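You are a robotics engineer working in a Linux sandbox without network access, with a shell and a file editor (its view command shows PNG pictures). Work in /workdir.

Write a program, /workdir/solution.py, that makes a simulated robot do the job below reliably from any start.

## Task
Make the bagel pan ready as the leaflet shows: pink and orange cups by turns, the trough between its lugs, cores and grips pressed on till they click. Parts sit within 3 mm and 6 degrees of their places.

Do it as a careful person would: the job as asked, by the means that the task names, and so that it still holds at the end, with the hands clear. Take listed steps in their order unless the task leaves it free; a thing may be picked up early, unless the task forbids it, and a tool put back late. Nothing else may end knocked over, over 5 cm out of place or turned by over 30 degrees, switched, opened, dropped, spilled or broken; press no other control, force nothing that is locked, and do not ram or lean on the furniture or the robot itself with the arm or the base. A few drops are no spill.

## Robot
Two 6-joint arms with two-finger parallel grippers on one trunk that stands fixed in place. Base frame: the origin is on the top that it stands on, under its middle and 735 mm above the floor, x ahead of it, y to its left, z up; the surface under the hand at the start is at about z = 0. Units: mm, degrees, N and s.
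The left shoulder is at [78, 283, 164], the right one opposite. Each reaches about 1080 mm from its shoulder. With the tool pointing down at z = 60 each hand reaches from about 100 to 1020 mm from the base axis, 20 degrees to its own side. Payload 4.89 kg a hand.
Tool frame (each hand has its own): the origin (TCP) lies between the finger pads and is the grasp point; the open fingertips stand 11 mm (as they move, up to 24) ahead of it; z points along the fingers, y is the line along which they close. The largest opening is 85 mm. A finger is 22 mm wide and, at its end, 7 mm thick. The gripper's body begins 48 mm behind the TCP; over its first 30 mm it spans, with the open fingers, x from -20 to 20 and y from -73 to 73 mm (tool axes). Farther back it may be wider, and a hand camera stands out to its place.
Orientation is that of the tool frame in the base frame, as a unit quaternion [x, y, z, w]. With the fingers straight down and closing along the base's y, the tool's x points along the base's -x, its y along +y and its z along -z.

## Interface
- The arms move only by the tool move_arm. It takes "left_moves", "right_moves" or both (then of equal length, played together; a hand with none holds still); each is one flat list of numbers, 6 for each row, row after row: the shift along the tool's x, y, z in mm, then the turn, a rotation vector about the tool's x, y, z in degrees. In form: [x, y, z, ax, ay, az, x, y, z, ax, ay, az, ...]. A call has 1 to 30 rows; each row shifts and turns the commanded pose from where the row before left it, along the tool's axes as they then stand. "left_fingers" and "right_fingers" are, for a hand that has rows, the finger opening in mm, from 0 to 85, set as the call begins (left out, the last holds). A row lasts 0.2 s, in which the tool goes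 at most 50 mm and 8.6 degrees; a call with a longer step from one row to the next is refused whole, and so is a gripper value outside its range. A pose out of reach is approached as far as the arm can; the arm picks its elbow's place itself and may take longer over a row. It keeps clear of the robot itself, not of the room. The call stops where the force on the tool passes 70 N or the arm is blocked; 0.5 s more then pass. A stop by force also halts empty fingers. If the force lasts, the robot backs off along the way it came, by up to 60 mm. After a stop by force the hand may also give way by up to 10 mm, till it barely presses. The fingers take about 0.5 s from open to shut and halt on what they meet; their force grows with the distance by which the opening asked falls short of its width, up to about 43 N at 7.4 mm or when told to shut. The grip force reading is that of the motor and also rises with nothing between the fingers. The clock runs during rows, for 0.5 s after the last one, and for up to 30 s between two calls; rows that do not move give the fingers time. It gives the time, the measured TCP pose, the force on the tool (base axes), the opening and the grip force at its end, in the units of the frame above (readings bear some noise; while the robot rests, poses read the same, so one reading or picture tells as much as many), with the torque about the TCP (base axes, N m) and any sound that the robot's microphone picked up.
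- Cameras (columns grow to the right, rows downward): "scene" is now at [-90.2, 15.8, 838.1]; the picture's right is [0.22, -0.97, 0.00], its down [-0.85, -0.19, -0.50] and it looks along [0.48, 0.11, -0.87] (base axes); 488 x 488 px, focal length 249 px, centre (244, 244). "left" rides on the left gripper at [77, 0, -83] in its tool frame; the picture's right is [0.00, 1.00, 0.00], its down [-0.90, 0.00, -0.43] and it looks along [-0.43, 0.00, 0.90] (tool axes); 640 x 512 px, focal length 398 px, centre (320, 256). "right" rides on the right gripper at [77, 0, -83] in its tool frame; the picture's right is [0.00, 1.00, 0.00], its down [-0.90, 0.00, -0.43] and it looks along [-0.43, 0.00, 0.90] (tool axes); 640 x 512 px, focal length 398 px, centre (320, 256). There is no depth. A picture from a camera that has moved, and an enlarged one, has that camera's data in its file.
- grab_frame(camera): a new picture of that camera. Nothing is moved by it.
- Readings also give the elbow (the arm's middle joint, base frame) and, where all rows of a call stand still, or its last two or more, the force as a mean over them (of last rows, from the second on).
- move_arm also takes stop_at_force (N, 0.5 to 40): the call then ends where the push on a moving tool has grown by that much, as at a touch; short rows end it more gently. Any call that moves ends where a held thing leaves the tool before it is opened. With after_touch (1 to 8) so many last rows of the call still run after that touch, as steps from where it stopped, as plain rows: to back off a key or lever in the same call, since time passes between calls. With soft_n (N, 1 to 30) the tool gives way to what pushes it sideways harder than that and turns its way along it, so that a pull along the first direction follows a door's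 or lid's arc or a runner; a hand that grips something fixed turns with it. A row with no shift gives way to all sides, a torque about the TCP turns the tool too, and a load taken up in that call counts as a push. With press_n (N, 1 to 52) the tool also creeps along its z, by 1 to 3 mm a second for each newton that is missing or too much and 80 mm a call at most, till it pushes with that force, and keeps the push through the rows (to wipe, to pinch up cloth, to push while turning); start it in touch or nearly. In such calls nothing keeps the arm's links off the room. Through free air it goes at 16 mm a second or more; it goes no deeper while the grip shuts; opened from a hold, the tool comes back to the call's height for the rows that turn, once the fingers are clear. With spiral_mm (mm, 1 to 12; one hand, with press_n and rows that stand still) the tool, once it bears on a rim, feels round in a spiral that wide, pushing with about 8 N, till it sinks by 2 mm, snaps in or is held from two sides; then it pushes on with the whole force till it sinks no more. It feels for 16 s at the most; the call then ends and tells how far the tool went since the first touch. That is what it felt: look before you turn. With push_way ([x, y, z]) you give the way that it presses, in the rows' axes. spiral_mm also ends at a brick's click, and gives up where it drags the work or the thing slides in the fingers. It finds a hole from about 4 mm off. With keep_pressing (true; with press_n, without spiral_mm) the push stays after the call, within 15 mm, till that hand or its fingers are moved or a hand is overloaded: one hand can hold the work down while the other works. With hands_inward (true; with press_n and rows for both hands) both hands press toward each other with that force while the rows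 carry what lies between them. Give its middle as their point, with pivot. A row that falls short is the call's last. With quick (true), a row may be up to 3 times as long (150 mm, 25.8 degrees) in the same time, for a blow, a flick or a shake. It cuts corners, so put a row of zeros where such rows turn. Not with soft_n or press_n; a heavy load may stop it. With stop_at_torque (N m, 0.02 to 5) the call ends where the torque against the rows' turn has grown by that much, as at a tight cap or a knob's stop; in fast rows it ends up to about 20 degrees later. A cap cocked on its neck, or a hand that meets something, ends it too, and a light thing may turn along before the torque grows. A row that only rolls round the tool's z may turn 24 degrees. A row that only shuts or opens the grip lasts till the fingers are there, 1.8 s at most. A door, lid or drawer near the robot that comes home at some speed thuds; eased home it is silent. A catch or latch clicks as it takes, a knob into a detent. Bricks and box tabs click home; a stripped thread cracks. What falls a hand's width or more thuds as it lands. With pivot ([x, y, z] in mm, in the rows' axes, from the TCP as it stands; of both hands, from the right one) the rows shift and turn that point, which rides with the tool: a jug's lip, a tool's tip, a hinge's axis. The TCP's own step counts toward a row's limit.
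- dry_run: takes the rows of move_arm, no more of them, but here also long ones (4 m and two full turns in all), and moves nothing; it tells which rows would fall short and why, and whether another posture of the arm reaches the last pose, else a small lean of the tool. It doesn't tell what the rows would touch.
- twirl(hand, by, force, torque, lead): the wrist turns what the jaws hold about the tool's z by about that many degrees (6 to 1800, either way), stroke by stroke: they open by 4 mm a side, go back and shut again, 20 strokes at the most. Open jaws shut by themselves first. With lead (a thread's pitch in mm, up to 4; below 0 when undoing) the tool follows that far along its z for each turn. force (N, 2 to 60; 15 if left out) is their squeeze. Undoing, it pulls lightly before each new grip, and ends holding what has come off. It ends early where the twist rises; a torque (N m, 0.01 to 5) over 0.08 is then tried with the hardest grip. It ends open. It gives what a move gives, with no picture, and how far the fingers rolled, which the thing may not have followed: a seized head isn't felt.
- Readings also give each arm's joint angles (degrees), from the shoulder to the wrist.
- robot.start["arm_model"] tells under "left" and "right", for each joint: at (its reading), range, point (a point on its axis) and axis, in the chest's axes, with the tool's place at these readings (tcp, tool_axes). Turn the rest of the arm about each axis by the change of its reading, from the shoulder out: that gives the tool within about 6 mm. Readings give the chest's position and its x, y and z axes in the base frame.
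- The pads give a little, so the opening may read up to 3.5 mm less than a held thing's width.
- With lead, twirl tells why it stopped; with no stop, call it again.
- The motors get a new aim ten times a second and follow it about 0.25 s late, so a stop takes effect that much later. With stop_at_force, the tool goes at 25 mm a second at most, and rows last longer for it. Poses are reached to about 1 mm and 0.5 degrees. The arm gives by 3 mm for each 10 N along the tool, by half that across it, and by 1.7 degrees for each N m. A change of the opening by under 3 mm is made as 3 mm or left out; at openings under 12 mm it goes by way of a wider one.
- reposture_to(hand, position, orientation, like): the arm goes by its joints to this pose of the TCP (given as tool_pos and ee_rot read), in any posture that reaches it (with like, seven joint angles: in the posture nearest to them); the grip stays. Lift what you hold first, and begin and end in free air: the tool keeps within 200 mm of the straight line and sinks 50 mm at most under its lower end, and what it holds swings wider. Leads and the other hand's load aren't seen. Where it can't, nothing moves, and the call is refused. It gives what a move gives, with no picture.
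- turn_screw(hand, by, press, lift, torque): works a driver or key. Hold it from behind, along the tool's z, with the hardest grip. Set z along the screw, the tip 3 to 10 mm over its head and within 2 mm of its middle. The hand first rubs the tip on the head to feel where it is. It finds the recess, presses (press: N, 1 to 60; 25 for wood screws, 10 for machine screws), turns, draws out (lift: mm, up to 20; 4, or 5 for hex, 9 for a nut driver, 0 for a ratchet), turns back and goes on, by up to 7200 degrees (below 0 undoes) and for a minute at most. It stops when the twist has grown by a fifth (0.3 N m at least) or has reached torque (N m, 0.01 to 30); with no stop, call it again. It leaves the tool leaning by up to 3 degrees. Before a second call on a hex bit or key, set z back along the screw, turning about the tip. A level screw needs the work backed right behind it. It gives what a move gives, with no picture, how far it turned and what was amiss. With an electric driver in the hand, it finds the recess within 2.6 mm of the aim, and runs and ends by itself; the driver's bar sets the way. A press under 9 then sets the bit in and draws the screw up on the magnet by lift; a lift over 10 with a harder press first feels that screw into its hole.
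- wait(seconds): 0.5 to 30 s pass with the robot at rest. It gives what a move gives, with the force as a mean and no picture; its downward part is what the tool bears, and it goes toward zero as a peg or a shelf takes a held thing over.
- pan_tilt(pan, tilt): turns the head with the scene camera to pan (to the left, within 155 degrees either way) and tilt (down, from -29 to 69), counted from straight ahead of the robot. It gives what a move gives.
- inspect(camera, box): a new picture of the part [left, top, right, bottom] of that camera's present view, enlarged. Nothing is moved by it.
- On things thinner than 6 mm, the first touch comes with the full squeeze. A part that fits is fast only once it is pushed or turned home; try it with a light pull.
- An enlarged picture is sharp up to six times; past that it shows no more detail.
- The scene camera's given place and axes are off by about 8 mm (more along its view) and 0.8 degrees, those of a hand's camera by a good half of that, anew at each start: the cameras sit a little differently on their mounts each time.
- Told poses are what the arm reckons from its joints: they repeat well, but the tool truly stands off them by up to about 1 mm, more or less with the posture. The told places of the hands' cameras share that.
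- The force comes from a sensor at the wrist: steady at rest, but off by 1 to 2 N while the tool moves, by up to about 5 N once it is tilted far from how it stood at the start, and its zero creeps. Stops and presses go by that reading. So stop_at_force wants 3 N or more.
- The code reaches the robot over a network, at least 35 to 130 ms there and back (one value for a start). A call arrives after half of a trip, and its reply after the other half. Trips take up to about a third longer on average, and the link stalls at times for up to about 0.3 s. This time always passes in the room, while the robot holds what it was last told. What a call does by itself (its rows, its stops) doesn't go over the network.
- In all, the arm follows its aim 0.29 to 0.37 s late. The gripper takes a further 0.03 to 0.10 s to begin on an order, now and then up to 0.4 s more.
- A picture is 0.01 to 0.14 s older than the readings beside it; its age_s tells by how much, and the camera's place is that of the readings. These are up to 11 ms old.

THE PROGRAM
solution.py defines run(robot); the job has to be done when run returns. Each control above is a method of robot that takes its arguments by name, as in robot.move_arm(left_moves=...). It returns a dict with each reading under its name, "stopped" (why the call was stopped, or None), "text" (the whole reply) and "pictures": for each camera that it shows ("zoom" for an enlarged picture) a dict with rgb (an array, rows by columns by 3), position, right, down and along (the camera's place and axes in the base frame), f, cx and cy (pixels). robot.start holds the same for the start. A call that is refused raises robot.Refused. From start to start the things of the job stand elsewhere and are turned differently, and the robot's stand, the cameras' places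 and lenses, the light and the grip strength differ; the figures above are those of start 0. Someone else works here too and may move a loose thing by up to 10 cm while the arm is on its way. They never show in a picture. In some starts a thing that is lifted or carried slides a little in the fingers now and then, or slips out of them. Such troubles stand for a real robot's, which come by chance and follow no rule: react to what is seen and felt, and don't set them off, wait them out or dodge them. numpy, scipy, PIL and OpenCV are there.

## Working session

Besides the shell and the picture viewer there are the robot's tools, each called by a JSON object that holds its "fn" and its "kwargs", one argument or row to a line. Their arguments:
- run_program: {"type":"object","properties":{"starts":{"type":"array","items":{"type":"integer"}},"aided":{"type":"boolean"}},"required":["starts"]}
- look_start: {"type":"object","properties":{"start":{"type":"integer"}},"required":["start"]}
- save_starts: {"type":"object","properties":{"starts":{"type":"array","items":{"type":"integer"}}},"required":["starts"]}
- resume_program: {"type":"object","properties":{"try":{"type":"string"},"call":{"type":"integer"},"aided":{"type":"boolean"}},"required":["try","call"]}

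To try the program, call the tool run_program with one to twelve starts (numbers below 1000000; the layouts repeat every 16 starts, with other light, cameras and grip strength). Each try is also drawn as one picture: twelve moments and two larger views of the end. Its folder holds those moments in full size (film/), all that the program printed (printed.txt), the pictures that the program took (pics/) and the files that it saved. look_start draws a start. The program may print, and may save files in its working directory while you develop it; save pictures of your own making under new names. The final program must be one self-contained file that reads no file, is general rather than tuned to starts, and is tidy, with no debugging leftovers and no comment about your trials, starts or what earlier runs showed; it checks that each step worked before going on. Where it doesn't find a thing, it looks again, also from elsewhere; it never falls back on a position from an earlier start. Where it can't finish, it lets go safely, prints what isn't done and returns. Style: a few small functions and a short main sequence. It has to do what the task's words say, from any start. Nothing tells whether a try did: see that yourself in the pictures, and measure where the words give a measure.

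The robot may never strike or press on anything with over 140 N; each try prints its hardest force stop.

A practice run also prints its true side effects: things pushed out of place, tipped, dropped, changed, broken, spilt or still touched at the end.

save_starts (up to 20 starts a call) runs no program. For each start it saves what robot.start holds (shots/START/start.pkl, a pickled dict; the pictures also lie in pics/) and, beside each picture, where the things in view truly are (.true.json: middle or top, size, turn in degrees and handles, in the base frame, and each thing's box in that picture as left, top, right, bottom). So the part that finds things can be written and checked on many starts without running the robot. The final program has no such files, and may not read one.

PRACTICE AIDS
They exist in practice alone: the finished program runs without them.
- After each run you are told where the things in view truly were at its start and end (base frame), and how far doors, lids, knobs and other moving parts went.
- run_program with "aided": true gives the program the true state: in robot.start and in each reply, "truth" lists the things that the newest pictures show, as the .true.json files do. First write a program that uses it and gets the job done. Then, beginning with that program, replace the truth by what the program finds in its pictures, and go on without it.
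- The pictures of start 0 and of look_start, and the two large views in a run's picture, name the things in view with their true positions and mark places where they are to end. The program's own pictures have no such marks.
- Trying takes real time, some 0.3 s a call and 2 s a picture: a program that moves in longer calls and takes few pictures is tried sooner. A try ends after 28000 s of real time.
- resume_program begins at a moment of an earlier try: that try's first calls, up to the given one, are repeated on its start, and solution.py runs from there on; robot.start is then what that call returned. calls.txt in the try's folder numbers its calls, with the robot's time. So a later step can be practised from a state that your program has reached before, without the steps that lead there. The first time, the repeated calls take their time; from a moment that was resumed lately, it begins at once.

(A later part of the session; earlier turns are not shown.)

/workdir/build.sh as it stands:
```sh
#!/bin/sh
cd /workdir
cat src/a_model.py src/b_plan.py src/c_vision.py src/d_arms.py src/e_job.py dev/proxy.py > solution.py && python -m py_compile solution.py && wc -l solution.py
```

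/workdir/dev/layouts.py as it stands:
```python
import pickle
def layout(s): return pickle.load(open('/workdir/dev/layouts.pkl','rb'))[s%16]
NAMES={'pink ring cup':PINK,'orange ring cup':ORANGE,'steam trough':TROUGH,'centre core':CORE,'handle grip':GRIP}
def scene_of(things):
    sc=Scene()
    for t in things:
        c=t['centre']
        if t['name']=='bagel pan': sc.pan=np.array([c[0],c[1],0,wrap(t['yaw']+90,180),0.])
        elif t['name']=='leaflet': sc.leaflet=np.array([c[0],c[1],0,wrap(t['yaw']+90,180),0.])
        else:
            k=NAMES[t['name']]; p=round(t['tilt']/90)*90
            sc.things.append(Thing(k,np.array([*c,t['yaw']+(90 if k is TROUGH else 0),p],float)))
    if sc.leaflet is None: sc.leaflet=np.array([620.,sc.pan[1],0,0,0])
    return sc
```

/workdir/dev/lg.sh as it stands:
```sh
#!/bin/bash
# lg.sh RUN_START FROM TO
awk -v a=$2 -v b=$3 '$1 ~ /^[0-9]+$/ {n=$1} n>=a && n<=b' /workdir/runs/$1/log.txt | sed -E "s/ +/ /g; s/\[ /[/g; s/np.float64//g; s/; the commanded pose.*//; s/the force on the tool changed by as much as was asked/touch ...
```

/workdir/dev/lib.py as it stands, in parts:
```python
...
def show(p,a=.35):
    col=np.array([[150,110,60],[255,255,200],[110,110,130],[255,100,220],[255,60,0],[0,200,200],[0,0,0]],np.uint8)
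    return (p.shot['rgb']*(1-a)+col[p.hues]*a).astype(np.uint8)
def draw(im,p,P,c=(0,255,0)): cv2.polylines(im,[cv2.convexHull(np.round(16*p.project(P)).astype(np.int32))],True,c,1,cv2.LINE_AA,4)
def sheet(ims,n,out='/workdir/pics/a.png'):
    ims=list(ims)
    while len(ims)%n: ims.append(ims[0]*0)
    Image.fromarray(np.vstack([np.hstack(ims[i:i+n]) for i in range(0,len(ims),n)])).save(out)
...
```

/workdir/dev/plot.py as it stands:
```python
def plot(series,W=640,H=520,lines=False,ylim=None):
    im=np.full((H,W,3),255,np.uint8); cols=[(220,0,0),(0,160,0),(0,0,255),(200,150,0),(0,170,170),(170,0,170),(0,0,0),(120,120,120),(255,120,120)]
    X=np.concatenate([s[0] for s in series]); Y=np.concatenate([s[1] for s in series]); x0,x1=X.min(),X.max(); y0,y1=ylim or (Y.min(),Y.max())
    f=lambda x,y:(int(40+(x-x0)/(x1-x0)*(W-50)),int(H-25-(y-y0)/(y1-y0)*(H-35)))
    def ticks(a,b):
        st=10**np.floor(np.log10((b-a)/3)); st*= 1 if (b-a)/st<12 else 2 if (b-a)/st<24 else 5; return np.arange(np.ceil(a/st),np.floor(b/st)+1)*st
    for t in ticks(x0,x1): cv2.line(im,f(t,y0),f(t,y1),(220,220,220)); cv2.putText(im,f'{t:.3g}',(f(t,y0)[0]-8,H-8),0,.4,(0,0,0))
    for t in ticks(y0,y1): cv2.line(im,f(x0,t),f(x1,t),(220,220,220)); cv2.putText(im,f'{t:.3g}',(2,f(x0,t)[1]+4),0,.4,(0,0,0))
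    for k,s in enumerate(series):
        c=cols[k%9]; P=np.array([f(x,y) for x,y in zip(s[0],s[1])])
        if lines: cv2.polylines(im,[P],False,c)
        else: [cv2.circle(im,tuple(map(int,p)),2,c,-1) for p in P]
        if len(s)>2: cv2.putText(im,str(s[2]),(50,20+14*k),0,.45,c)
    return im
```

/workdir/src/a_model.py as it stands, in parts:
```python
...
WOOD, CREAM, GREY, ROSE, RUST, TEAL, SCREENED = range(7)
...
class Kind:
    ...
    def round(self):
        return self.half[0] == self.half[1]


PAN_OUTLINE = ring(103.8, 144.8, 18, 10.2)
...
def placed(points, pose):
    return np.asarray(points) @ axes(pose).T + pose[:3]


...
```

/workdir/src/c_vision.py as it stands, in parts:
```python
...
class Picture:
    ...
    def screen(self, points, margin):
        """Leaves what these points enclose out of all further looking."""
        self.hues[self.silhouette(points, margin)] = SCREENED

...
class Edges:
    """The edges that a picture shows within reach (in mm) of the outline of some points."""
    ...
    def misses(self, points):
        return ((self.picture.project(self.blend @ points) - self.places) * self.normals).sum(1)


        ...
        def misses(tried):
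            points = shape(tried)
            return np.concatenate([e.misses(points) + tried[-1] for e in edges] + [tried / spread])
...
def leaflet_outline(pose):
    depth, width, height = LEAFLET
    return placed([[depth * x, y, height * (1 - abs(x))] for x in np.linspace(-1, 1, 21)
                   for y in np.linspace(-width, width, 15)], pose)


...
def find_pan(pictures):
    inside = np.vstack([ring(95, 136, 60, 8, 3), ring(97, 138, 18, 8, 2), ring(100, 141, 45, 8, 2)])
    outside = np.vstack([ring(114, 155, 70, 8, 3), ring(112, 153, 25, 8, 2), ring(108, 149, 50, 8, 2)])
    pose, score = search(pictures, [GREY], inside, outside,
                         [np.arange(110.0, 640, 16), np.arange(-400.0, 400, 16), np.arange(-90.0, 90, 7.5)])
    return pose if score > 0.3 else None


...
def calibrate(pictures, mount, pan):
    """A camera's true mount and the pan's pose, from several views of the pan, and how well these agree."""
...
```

```bash
cd /workdir && dev/lg.sh 019_start8 92 102; echo; dev/lg.sh 019_start9 136 147;  dev/lg.sh 019_start9 150 158 | grep -v "f: "; dev/lg.sh 019_start9 162 178| grep -v "f: "; dev/lg.sh 019_start9 219 228| grep -v "f: "; echo; dev/lg.sh 019_start3 201 208
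```

```text
92 t123.4 left n9 {f: 74.0} [497.7, 187.6, 83.5] F [0.4, 0.6, 0.7] w 74.3 0.1
MOVE pink cup left [497.14 187.32 12. -0.91 0. ] [497.14 187.32 30.11 15. 0. ] -> [399.92 10.81 16. -15. 0. ] [399.92 10.81 34.11 0.91 0. ] (60, 0, 4.0, 0) 5
93 look left [497.31 187.41 83.93 15.05 -0.07] pink ring cup [497.0, 188.0, 12.0] yaw -91.0 tilt 0 rel [0.85 0.61 71.5 ]
94 t125.0 left n2 {} [497.7, 187.5, 83.8] F [0.3, 0.3, 0.4] w 74.3 0.0
95 t128.1 left n12 {stop: 7} [498.1, 187.4, 30.3] F [0.1, 0.2, 0.3] w 74.3 0.0
96 t131.0 left n3 {f: 47.0} [498.0, 187.5, 31.4] F [0.2, 0.7, 2.4] w 48.3 8.8 stopped in row 3 : the held thing left the tool
97 look left [497.9 187.71 30.17 15.05 0.1 ] pink ring cup [497.0, 187.0, 12.0] yaw -89.0 tilt 0 rel [0.99 -0.27 19.41]
REF pink cup [497.82 187.84 12. -0.91 0. ] [497.9 187.86 31.4 15. 0. ]
98 t133.6 left n4 {} [498.0, 187.5, 85.9] F [0.1, 0.3, 0.4] w 47.1 0.0
TROUBLE0 a part could not be carried to its place
99 t134.8 left n2 {} [498.0, 187.5, 85.9] F [-0.1, 0.2, 0.1] w 47.1 0.0
100 t136.4 left n3 {f: 70.0} [498.0, 187.5, 85.9] F [0.3, 0.2, 0.2] w 70.4 0.1
101 t137.6 left n2 {} [498.0, 187.5, 85.9] F [0.0, 0.3, 0.2] w 70.4 0.1
102 t139.2 left n3 {f: 85.0} [498.0, 187.5, 85.9] F [0.1, 0.2, 0.2] w 85.1 0.1

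136 t199.5 left n2 {} [448.1, 455.0, 84.2] F [-0.4, 0.4, -0.2] w 74.0 0.1
137 t202.6 left n12 {stop: 7} [448.6, 455.0, 30.4] F [-0.2, 0.5, -0.1] w 74.0 0.2
138 t204.8 left n3 {f: 47.0} [448.6, 454.9, 30.9] F [-0.3, 0.8, 1.1] w 48.4 9.8
139 look left [448. 455.62 30.2 -0. -0. ] orange ring cup [448.0, 455.0, 12.0] yaw -83.0 tilt 0 rel [0.6 0.02 18.9 ]
REF orange cup [447.74 455.88 12. -3.14 0. ] [448.6 455.88 30.9 0. 0. ]
140 t206.7 left n4 {} [448.2, 455.0, 84.6] F [0.0, 0.2, -0.7] w 47.2 0.1 stopped in row 4 : the held thing left the tool
TROUBLE0 a part could not be carried to its place
141 t207.8 left n2 {} [448.2, 455.0, 84.6] F [-0.2, 0.4, -0.6] w 47.2 0.1
142 t209.5 left n3 {f: 70.0} [448.2, 455.0, 84.5] F [0.0, 0.5, -0.6] w 70.5 0.0
143 t210.6 left n2 {} [448.2, 455.0, 84.5] F [0.1, 0.6, -0.6] w 70.5 0.0
144 t212.2 left n3 {f: 85.0} [448.0, 454.9, 85.6] F [-0.5, 0.7, -0.5] w 85.2 0.0
145 look left [448.2 455. 84.78 0. 0.11] orange ring cup [448.0, 455.0, 12.0] yaw -80.0 tilt 0 rel [-0.15 0.25 73.6 ]
TROUBLE a part could not be carried to its place
147 t214.2 left n2 {f: 74.0} [448.1, 454.9, 84.3] F [0.2, 0.5, -0.3] w 74.4 0.0
MOVE orange cup left [447.68 454.65 12. 0.5 0. ] [447.68 454.65 30.11 -0. 0. ] -> [346.81 28.59 16. -15. 0. ] [346.81 28.59 34.11 -15.5 0. ] (60, -88, 4.0, 0) 3
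150 t218.9 left n12 {stop: 7} [447.8, 454.9, 30.3] F [-0.2, 0.1, 0.5] w 74.4 0.0
152 look left [447.72 454.77 30.17 0. 0.03] orange ring cup [448.0, 455.0, 12.0] yaw -79.0 tilt 0 rel [-0.04 0.06 18.8 ]
REF orange cup [447.68 454.71 12. 0.5 0. ] [448. 454.71 30.8 -0. 0. ]
153 t222.7 left n4 {} [447.1, 454.6, 85.1] F [-0.7, 0.7, 0.1] w 49.7 0.0 stopped in row 4 : the held thing left the tool
TROUBLE0 a part could not be carried to its place
154 t223.8 left n2 {} [447.1, 454.5, 85.1] F [-0.7, 0.9, -0.4] w 46.4 0.0
156 t226.6 left n2 {} [447.1, 454.5, 85.1] F [-0.8, 1.0, -0.5] w 70.5 0.0
158 look left [447.1 454.55 85.1 -0. 0.11] orange ring cup [448.0, 455.0, 12.0] yaw -77.0 tilt 0 rel [-1.15 0.35 73.1 ]
TROUBLE a part could not be carried to its place
162 t231.8 left n2 {} [448.0, 454.7, 84.1] F [-0.2, 0.8, -0.3] w 74.4 0.1
163 t234.9 left n12 {stop: 7} [448.2, 454.8, 30.1] F [-0.1, 1.0, -0.2] w 74.4 0.0
165 look left [448.25 454.9 30.11 -0. 0.03] orange ring cup [447.0, 455.0, 12.0] yaw -77.0 tilt 0 rel [1.16 0.04 19.2 ]
REF orange cup [448.27 454.95 12. 0.6 0. ] [448.2 454.95 31.2 0. 0. ]
166 t239.0 left n4 {} [447.8, 455.0, 85.4] F [-0.2, 0.7, -0.3] w 48.4 8.3
168 t242.3 left n12 {} [346.9, 29.2, 86.5] F [0.0, 0.6, -0.4] w 48.4 7.6
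169 look left [346.79 28.78 85.59 -15.54 -0.04] orange ring cup [346.0, 29.0, 68.0] yaw -93.0 tilt 0 rel [0.86 -0.4 18.5 ]
HOVER orange cup [-2.59 0.09 -0.12 -0.01 -6.17] 0.37 (array([273.72, 105.78, 0. , 9.02, 0. ]), (0.15367483296213807), (0.7830414084513672)) [273.64 105.98 0. 9.11 0. ]
170 t244.2 left n4 {} [347.1, 27.6, 61.1] F [-0.1, 0.5, 0.2] w 48.4 8.5
171 t247.5 left n21 {stop: 7} [347.4, 29.0, 48.7] F [-0.1, 4.9, 4.7] w 46.0 6.2 stopped in row 13 : touch
insert orange cup (0, 0) [0.68 0.7 13.5 0.2 0. ]
172 t248.8 left n13 {stop: 7} [347.7, 28.6, 47.1] F [-0.4, 0.5, 0.2] w 48.0 0.0 stopped in row 3 : touch
insert orange cup (0, 0) [0.98 0.3 11.9 0.2 0.16]
173 t250.1 left n3 {} [346.4, 28.6, 84.7] F [-0.7, 1.3, -0.6] w 48.0 0.0
TROUBLE0 a part could not be carried to its place
174 t251.3 left n2 {} [346.3, 28.6, 84.6] F [-0.5, 1.1, -0.6] w 48.0 0.1
176 t254.1 left n2 {} [346.7, 28.6, 85.8] F [-0.2, 0.9, -0.8] w 69.9 0.1
178 look left [346.91 28.6 85.38 -15.71 0.02] orange ring cup [346.0, 24.0, 16.0] yaw -93.0 tilt 0 rel [-0.53 -4.2 69.83]
TROUBLE a part could not be carried to its place
219 t315.5 left n12 {stop: 7} [232.4, 461.6, 29.3] F [-0.9, 0.8, -0.2] w 74.4 0.1
222 look left [232. 460.98 29.02 0.02 30.04] orange ring cup [227.0, 461.0, 12.0] yaw -180.0 tilt 0 rel [-3.98 -0.1 17.81]
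REF orange cup [227.27 460.72 12. 1.99 0. ] [232.5 460.72 29.4 0. 30. ]
223 t322.0 left n4 {} [232.5, 460.9, 83.5] F [-1.0, 0.7, -0.1] w 49.1 0.1 stopped in row 4 : the held thing left the tool
TROUBLE0 a part could not be carried to its place
224 t323.1 left n2 {} [232.5, 460.9, 83.5] F [-1.0, 0.7, 0.0] w 46.4 0.1
226 t325.9 left n2 {} [232.5, 460.9, 83.5] F [-1.1, 0.7, 0.0] w 70.5 0.1
228 look left [232.5 460.9 83.5 -0.06 30.13] orange ring cup [242.0, 461.0, 12.0] yaw -141.0 tilt 0 rel [-43.94 0.45 57.07]
TROUBLE a part could not be carried to its place

201 t302.6 left n3 {f: 47.0} [159.2, 324.2, 29.4] F [2.2, -0.9, 4.4] w 50.4 8.0
202 t304.0 left n3 {f: 47.0} [159.2, 324.2, 29.4] F [2.5, -0.7, 4.6] w 50.4 8.5
203 look left [158.13 325.18 28.05 -44.98 39.94] orange ring cup [153.0, 330.0, 12.0] yaw -85.0 tilt 0 rel [-4.63 -0.35 18.8 ]
REF orange cup [153.96 329.4 12. 0.66 0. ] [159.18 324.18 29.4 -45. 40. ]
204 t305.9 left n4 {} [157.9, 324.6, 82.9] F [0.7, -0.5, 0.1] w 49.9 7.8
206 t308.7 left n10 {} [185.8, -0.8, 83.2] F [1.0, -0.5, 0.9] w 49.9 8.0
207 look left [185.51 -0.68 83.34 -15.56 40.08] orange ring cup [183.0, 0.0, 67.0] yaw -59.0 tilt 25 rel [-8.24 -0.01 14.25]
HOVER orange cup [-3.17 0.06 10.48 0. 0.15] 0.33 (array([238.61, 3.1 , 0. , 2.14, 0. ]), (0.23218997361477572), (0.9602979372410442)) [238.23 3.6 0. 2.13 0. ]
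208 t310.6 left n4 {} [185.8, -0.7, 58.5] F [1.3, -1.3, 0.8] w 49.9 8.0
```

```bash
cd /workdir && cat > dev/v10.py <<'EOF'
exec(open('/workdir/dev/lib.py').read())
fs=sorted(glob.glob(sys.argv[1]+'/p*.pkl')); hand=sys.argv[2]
ps=[p for p in map(load,fs[:int(sys.argv[3])]) if p.d['hand']==hand]
lf=[p.d['leaflet'] for p in ps if p.d['leaflet'] is not None][0]; print(lf,len(ps))
for p in ps: p.screen(leaflet_outline(lf),15)
ps=ps[:6]
pan=find_pan(ps); print(pan)
m,pan,ag=calibrate(ps,ps[0].d['mount'],pan); print(m-ps[0].d['mount'],pan,ag)
ims=[]
for p in ps:
    P=placed(PAN_OUTLINE,pan); e=Edges(p,GREY,P,2); r=e.misses(P); print(p.file,e.open.sum(),len(r),np.median(r).round(2),r.std().round(2),np.exp(-.5*r**2).sum()/e.open.sum())
    im=show(p,.15); draw(im,p,P)
    for q in e.places: cv2.circle(im,tuple(np.round(q).astype(int)),1,(255,0,0),-1)
    ims.append(im)
sheet(ims,3)
EOF
python3 dev/v10.py runs/019_start4 right 12
```

```text
[367.56  -5.56   0.     0.     0.  ] 10
[335.78 110.22   0.    -9.17   0.  ]
[-0.1  -0.3  -1.18 -0.51 -1.17  0.5 ] [341.99 115.87   0.    -6.57   0.  ] 0.13663348222858343
runs/019_start4/p015.pkl 0 0 nan nan nan
runs/019_start4/p018.pkl 23 5 0.05 0.89 0.17429076958686948
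runs/019_start4/p021.pkl 54 0 nan nan 0.0
runs/019_start4/p024.pkl 36 10 0.6 1.29 0.1364269208270834
runs/019_start4/p027.pkl 18 9 -0.72 1.43 0.23860672648390585
runs/019_start4/p030.pkl 27 7 -1.24 1.17 0.10582295754859256
numpy/_core/fromnumeric.py:3860: RuntimeWarning: Mean of empty slice.
  return _methods._mean(a, axis=axis, dtype=dtype,
numpy/_core/_methods.py:144: RuntimeWarning: invalid value encountered in scalar divide
  ret = ret.dtype.type(ret / rcount)
numpy/_core/_methods.py:222: RuntimeWarning: Degrees of freedom <= 0 for slice
  ret = _var(a, axis=axis, dtype=dtype, out=out, ddof=ddof,
numpy/_core/_methods.py:180: RuntimeWarning: invalid value encountered in divide
  arrmean = um.true_divide(arrmean, div, out=arrmean,
numpy/_core/_methods.py:214: RuntimeWarning: invalid value encountered in scalar divide
  ret = ret.dtype.type(ret / rcount)
/workdir/dev/v10.py:11: RuntimeWarning: invalid value encountered in scalar divide
  P=placed(PAN_OUTLINE,pan); e=Edges(p,GREY,P,2); r=e.misses(P); print(p.file,e.open.sum(),len(r),np.median(r).round(2),r.std().round(2),np.exp(-.5*r**2).sum()/e.open.sum())
```

View /workdir/pics/a.png

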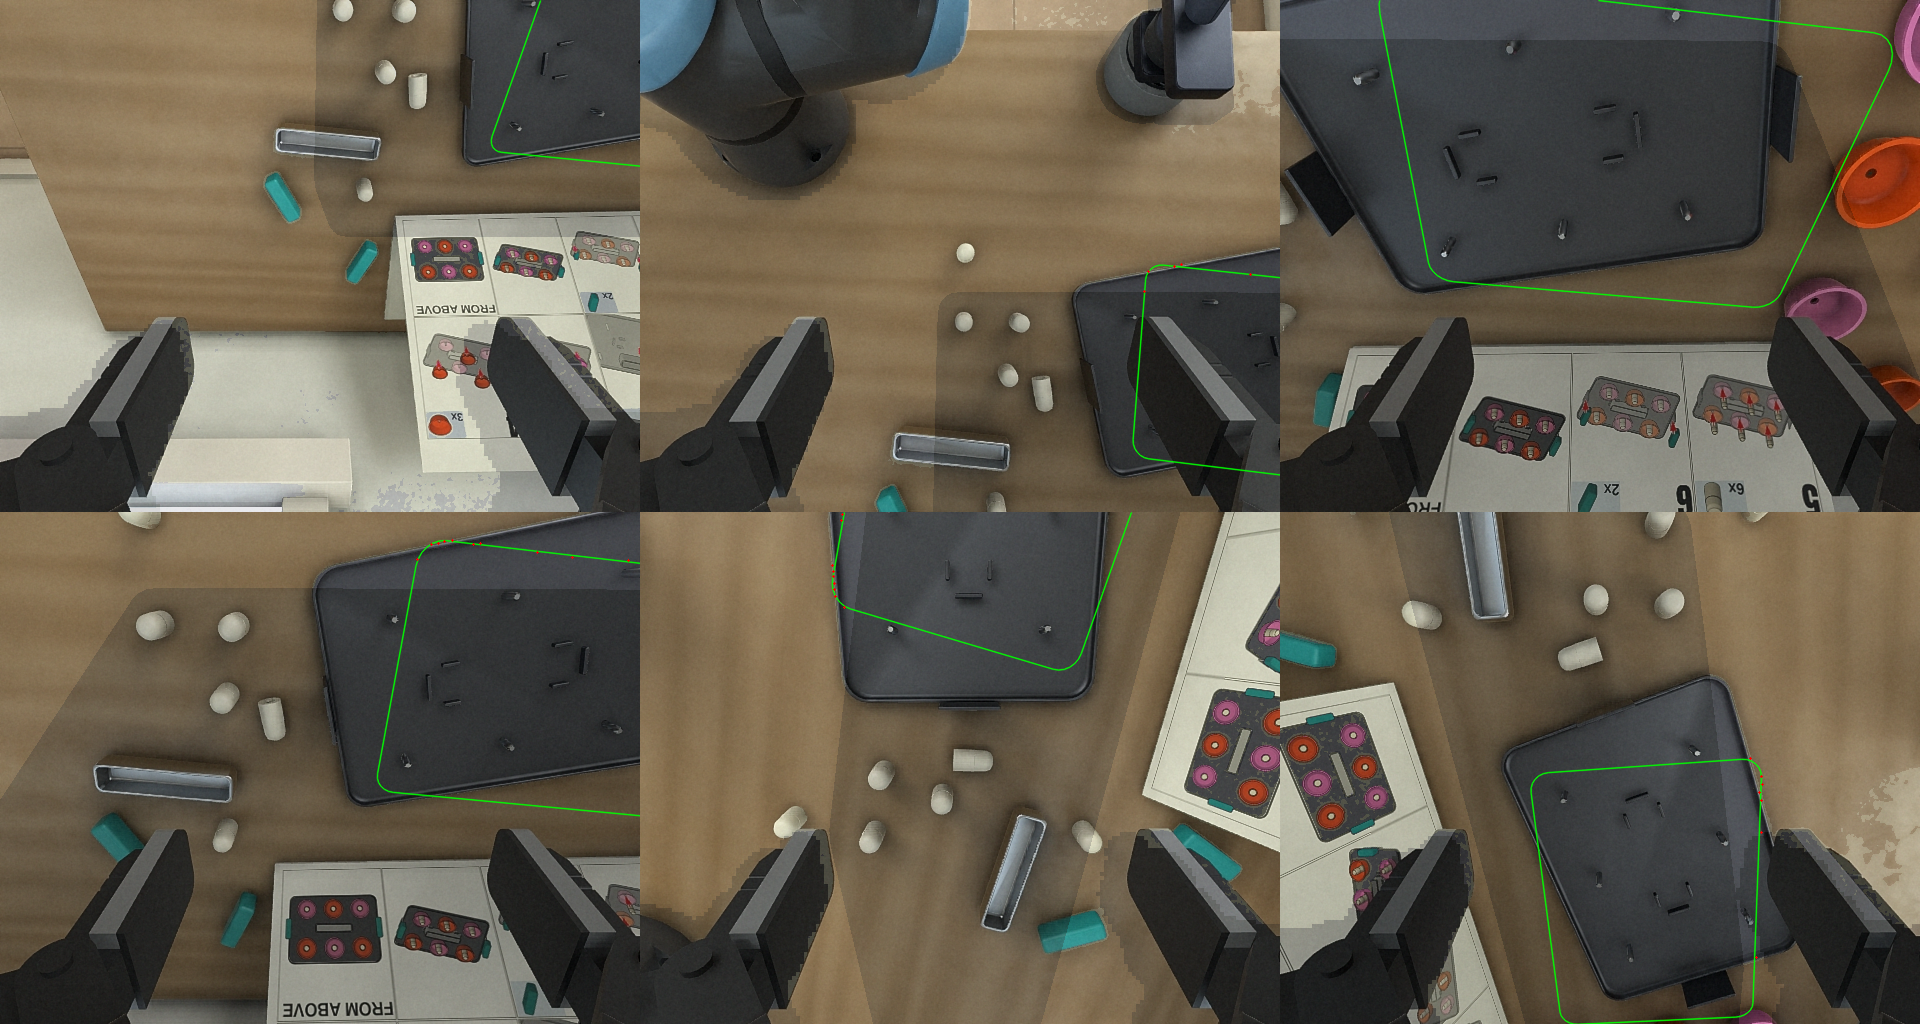

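```bash
cd /workdir && ./build.sh && wc -l src/*.py dev/proxy.py && cat src/a_model.py
```

```text
1322 solution.py
  281 src/a_model.py
  246 src/b_plan.py
  353 src/c_vision.py
  122 src/d_arms.py
  282 src/e_job.py
   38 dev/proxy.py
 1322 total
"""Makes the bagel pan ready: trough, pink and orange cups by turns, cores, grips.

Lengths are in mm and angles in degrees. A pose is (x, y, z, yaw, pitch), of a tool or of the middle of a thing.
"""
from contextlib import suppress
from dataclasses import dataclass, field, replace

import cv2
import numpy as np
from scipy.ndimage import gaussian_filter1d, map_coordinates
from scipy.optimize import least_squares
from scipy.spatial.transform import Rotation


class Trouble(Exception):
    """A step did not work; the text says why."""


# ---------------------------------------------------------------- the things of the job

UP = np.array([0.0, 0.0, 1.0])
PAN_FLOOR, RIM_TOP, PIN_TOP, TAB_TOP = 4.0, 12.0, 24.0, 40.0
PINS = [(x, y) for x in (60, -60) for y in (88, 0, -88)]
TABS = [(0, 146.5), (0, -146.5)]
LEAFLET = (96.5, 210.0, 265.0)  # half depth, half width and height of the tent
CARRY = 54.0  # all that lies on the table or sits on the pan is lower than this


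def ring(half_x, half_y, radius, z, steps=7):
    """Points round a level rectangle with rounded corners."""
    turn = (np.linspace(0, 1, steps) + np.arange(4)[:, None]) * np.pi / 2
    x = np.array([[1], [-1], [-1], [1]]) * (half_x - radius) + radius * np.cos(turn)
    y = np.array([[1], [1], [-1], [-1]]) * (half_y - radius) + radius * np.sin(turn)
    return np.column_stack([x.ravel(), y.ravel(), np.full(x.size, z)])


def lathe(*profile, steps=9):
    return np.vstack([ring(r, r, r, z, steps) for r, z in profile])


WOOD, CREAM, GREY, ROSE, RUST, TEAL, SCREENED = range(7)
# The logarithms of red and of blue over green, less those of the wood, and the mix of colours that shows an edge best.
HUES = np.array([[0, 0], [-0.13, 0.15], [-0.185, 0.28], [0.33, 0.48], [0.62, -0.3], [-0.85, 0.2]], np.float32)
CONTRASTS = {CREAM: (-0.6, 0.6, 0.6), GREY: (-1, 0, 1), ROSE: (0.6, -1, 0.4), RUST: (0.6, -1, 0.4),
             TEAL: (-0.6, 1, -0.4)}


@dataclass(eq=False)
class Kind:
    name: str
    hue: int
    half: tuple  # half sizes; z is up when it is fitted
    outline: np.ndarray  # points whose hull is its silhouette
    pitches: tuple  # the ways in which it can rest
    hold: float  # height above its base at which the pads take it
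    seats: list  # x, y, height of its base and yaw, in the pan's frame
    entry: float  # how far above its seat it may first meet the pan
    push: float  # force with which it is slid onto its seat
    squeeze: float = 0.0  # opening asked for to hold it
    clicks: bool = False

    @property
    def round(self):
        return self.half[0] == self.half[1]


PAN_OUTLINE = ring(103.8, 144.8, 18, 10.2)
CUP = ((31.5, 31.5, 12), lathe((23.6, -12), (31.2, 9), (31.8, 10.2), (31.2, 11.5), (30, 12), steps=13), (0, 180), 21)
TROUGH = Kind("trough", GREY, (14, 60, 12), ring(13.8, 59.8, 5, 12), (0,), 19, [(0, 0, PAN_FLOOR, 0)], 7, 4)
PINK = Kind("pink cup", ROSE, *CUP, [(*p, PAN_FLOOR, 0) for p in PINS[1::2]], 20, 7, 47)
ORANGE = Kind("orange cup", RUST, *CUP, [(*p, PAN_FLOOR, 0) for p in PINS[::2]], 20, 7, 47)
CORE = Kind("core", CREAM, (9.5, 9.5, 17), lathe((9.5, -17), (9.5, 0), (9, 11.3), (7.5, 15.1), (4.1, 17.1), steps=7),
            (0, 90), 25, [(*p, 8.3, 0) for p in PINS], 16, 8, clicks=True)
GRIP = Kind("grip", TEAL, (9, 31, 13),
            np.vstack([ring(4.8 + r, 26.8 + r, r, s * (8.8 + h), 4)
                       for r, h in ((4, 0), (3.5, 2), (2, 3.5), (0, 4)) for s in (1, -1)]),
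            (0, 90, 180), 19, [(*p, 22, 90) for p in TABS], 18, 8, clicks=True)
KINDS = (TROUGH, PINK, ORANGE, CORE, GRIP)  # in the leaflet's order


def wrap(angle, period=360):
    return (angle + period / 2) % period - period / 2


def axes(poses):
    """The axes of a thing at these poses, as columns."""
    yaw, pitch = np.radians(poses[..., 3]), np.radians(poses[..., 4])
    x = np.stack([np.cos(yaw) * np.cos(pitch), np.sin(yaw) * np.cos(pitch), -np.sin(pitch)], -1)
    y = np.stack([-np.sin(yaw), np.cos(yaw), 0 * yaw], -1)
    return np.stack([x, y, np.cross(x, y)], -1)


def tool_axes(poses):
    """The axes of a tool at these poses: pitch 0 points down, and more pitch lifts the camera's side."""
    return axes(poses) * [-1, 1, -1]


def placed(points, pose):
    return np.asarray(points) @ axes(pose).T + pose[:3]


def raised(poses, height):
    return poses + np.array([0, 0, height, 0, 0])


def block(pose, half_x, half_y, radius, bottom, top, taper=0.0):
    """An upright obstacle; with taper it narrows along its x as it rises."""
    return [pose[0], pose[1], pose[3], half_x, half_y, radius, bottom, top, taper]


@dataclass(eq=False)
class Thing:
    kind: Kind
    pose: np.ndarray  # pitch 0 is upright, 90 on its side, 180 upside down
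    seat: tuple = None

    @property
    def half(self):
        """Half sizes as it lies."""
        return self.kind.half[::-1] if self.pose[4] == 90 else self.kind.half

    def block(self):
        x, y, z = self.half
        return block(self.pose, x, y, x if x == y else 3, 0, self.pose[2] + z)


@dataclass
class Scene:
    """What is known to be on the table."""
    pan: np.ndarray = None
    leaflet: np.ndarray = None
    things: list = field(default_factory=list)
    failed: list = field(default_factory=list)  # tool poses from which a pick came to nothing

    def seat_pose(self, kind, seat):
        x, y, base, yaw = seat
        return np.array([*placed([x, y, base + kind.half[2]], self.pan), self.pan[3] + yaw, 0])

    def move_pan(self, pose):
        """Takes the pan, which looks the same from both sides, and what sits on it to be at this pose."""
        if self.pan is not None:
            pose[3] = self.pan[3] + wrap(pose[3] - self.pan[3], 180)
        self.pan = pose
        for thing in self.things:
            if thing.seat:
                thing.pose = self.seat_pose(thing.kind, thing.seat)

    def loose(self, kind):
        return [t for t in self.things if t.kind is kind and not t.seat]

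    def open_seats(self, kind):
        return [s for s in kind.seats if not any(t.kind is kind and t.seat == s for t in self.things)]

    def over_pan(self, point, margin=0.0):
        return self.pan is not None and (abs((point[:3] - self.pan[:3]) @ axes(self.pan))[:2]
                                         < np.array([104, 145]) + margin).all()

    def tall_blocks(self):
        """The head's mast, the leaflet and the walls behind and beside it."""
        blocks = [block(np.zeros(5), 54, 54, 54, 0, 44), block(np.zeros(5), 88, 27, 5, 85, 110)]
        if self.leaflet is not None:
            depth, width, height = LEAFLET
            x, y = self.leaflet[:2]
            blocks += [block(self.leaflet, depth + 4, width + 4, 0, 0, height + 4, depth / height),
                       block([x + 600, y, 0, 0], 500, 2000, 0, 0, 2000),
                       block([x, y + 1100, 0, 0], 2000, 500, 0, 0, 2000)]
        return blocks

    def low_blocks(self, without=()):
        """The pan and the parts."""
        def on_pan(x, y):
            return [*placed([x, y, 0], self.pan), self.pan[3]]
        return ([block(self.pan, 104, 145, 18, 0, PAN_FLOOR)]
                + [block(on_pan(100 * side, 0), 5, 140, 5, 0, RIM_TOP) for side in (1, -1)]
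                + [block(on_pan(0, 141 * side), 99, 5, 5, 0, RIM_TOP) for side in (1, -1)]
                + [block(on_pan(*p), 3, 3, 3, 0, PIN_TOP) for p in PINS]
                + [block(on_pan(*p), 24, 2, 0, 0, TAB_TOP) for p in TABS]
                + [t.block() for t in self.things if t not in without])


# ---------------------------------------------------------------- the robot's shape

SIDE = {"left": 1, "right": -1}
OTHER = {"left": "right", "right": "left"}
PARKED = {hand: np.array([370.0, 370 * side, 300, 0, 0]) for hand, side in SIDE.items()}
POLE = np.array([[*p, 18] for p in np.linspace([8, 0, 50], [-90, 0, 830], 32)])
# Balls (x, y, z, radius) in the tool's frame; those of a finger count from its tip and its pad's face.
FINGER = np.array([[-7.5, 3.3, -4, 4.5], [7.5, 3.3, -4, 4.5], [0, 3.3, -4, 4.5], [-4, 6.5, -13, 8.5],
                   [4, 6.5, -13, 8.5], [-4, 6.5, -26, 8.5], [4, 6.5, -26, 8.5], [-5, 19, -49, 14],
                   [5, 19, -49, 14], [-8, 6, -50, 14], [8, 6, -50, 14]])
HAND = np.array([[0, 50, -58, 25], [0, -50, -58, 25], [0, 22, -78, 30], [0, -22, -78, 30], [82, 0, -93, 24],
                 [55, 0, -102, 20], [-43, 0, -90, 22], [-43, 0, -106, 22], [0, 0, -118, 45], [0, 0, -155, 45],
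                 [0, 0, -195, 48], [0, 0, -250, 64]])


def fingertip(opening):
    """How far the fingertips stand ahead of the TCP."""
    return 24.3 - 0.957 * (57.15 - np.sqrt(57.15 ** 2 - max(opening / 2 - 5.1, 0) ** 2))


def hand_balls(opening):
    finger = FINGER + [0, opening / 2, fingertip(opening), 0]
    return np.vstack([finger, finger * [1, -1, 1, 1], HAND])


def in_base(balls, poses):
    centres = balls[:, :3] @ tool_axes(poses).transpose(0, 2, 1) + poses[:, None, :3]
    return np.concatenate([centres, np.broadcast_to(balls[:, 3:], (len(poses), len(balls), 1))], -1)


def chain(start, end, count, radius):
    centres = np.linspace(start, end, count, axis=1)
    return np.concatenate([centres, np.full((*centres.shape[:2], 1), radius)], -1)


def arm_balls(hand, poses):
    """Balls of the wrist, the forearm and the root of an arm at these tool poses, and how far its joints are
    from their limits."""
    side, tool = SIDE[hand], tool_axes(poses)
    base = np.broadcast_to([60.0, 420 * side, 164], (len(poses), 3))
    wrist = poses[:, :3] - 242 * tool[..., 2]
    x, y, _ = (wrist - base).T
    heading = np.arctan2(y, x) + side * np.arcsin(np.minimum(134 / np.hypot(x, y), 1))
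    ahead = np.column_stack([np.cos(heading), np.sin(heading), 0 * heading])
    inward = side * np.cross(ahead, UP)
    link = side * np.cross(inward, tool[..., 2])
    link /= np.linalg.norm(link, axis=1, keepdims=True)
    forearm = wrist - 100 * link - 127 * inward
    out, high = ((forearm - base) * ahead).sum(1), forearm[:, 2] - 164
    span = np.hypot(out, high)
    lift = np.arctan2(high, out) + np.arccos(np.clip((425 ** 2 + span ** 2 - 392 ** 2) / (850 * span), -1, 1))
    elbow = base + 425 * (np.cos(lift)[:, None] * ahead + np.sin(lift)[:, None] * UP)
    roll = np.degrees(np.arccos(np.clip(-(link * tool[..., 0]).sum(1), -1, 1)))
    slack = np.min([span - 175, 790 - span, out, 164 - roll, 160 - abs(np.degrees(heading))], 0)
    root = [chain(base - 130 * UP, base - 130 * UP, 1, 82), chain(base - 60 * UP, base, 2, 63),
            chain(base + 75 * inward, base + 145 * inward, 2, 63),
            chain(base + 138 * inward, elbow + 138 * inward, 8, 55)[:, 1:]]
    return (chain(wrist, wrist - 110 * link, 3, 50)[:, 1:],
            np.concatenate([chain(elbow, forearm, 7, 55), chain(forearm, forearm + 127 * inward, 3, 50)[:, 1:2]], 1),
            np.concatenate(root, 1), slack)


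def all_balls(hand, pose, opening=85):
    *arm, _ = arm_balls(hand, pose[None])
    return np.concatenate([in_base(hand_balls(opening), pose[None]), *arm], 1)[0]


def ball_gaps(balls, others):
    apart = balls[..., :, None, :3] - others[..., None, :, :3]
    return (np.linalg.norm(apart, axis=-1) - balls[..., :, None, 3] - others[..., None, :, 3]).min((-1, -2))


def block_gaps(balls, blocks):
    x, y, yaw, half_x, half_y, radius, bottom, top, taper = np.array(blocks, float).T
    dx, dy, z = balls[..., :1] - x, balls[..., 1:2] - y, balls[..., 2:3]
    cos, sin = np.cos(np.radians(yaw)), np.sin(np.radians(yaw))
    u = (abs(dx * cos + dy * sin) - half_x + radius + taper * np.minimum(z, top)) / np.hypot(1, taper)
    v = abs(dy * cos - dx * sin) - half_y + radius

    def outside(a, b):
        return np.hypot(np.maximum(a, 0), np.maximum(b, 0)) + np.minimum(np.maximum(a, b), 0)
    return (outside(outside(u, v) - radius, np.maximum(bottom - z, z - top)) - balls[..., 3:]).min((-1, -2))


def clearance(scene, hand, poses, balls, floor=CARRY - 4):
    """Room left at each tool pose, with these balls on the tool; below 0 the pose will not do."""
    wrist, forearm, root, slack = arm_balls(hand, poses)
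    end = np.concatenate([in_base(balls, poses), wrist], 1)
    moving = np.concatenate([end, forearm], 1)
    other = all_balls(OTHER[hand], PARKED[OTHER[hand]])
    return np.min([slack, (moving[..., 2] - moving[..., 3]).min(1) - floor, ball_gaps(end, root) - 10,
                   block_gaps(moving, scene.tall_blocks()), ball_gaps(moving, POLE) - 18,
                   ball_gaps(moving, other) - 25], 0)


def unwound(hand, poses):
    """The same poses, with each yaw in the range through which the wrist can roll."""
    x, y, _ = (poses[..., :3] - 242 * tool_axes(poses)[..., 2] - [60, 420 * SIDE[hand], 0]).T
    heading = np.degrees(np.arctan2(y, x) + SIDE[hand] * np.arcsin(np.minimum(134 / np.hypot(x, y), 1)))
    return np.concatenate([poses[..., :3], (heading + wrap(poses[..., 3] - heading))[..., None], poses[..., 4:]], -1)
```

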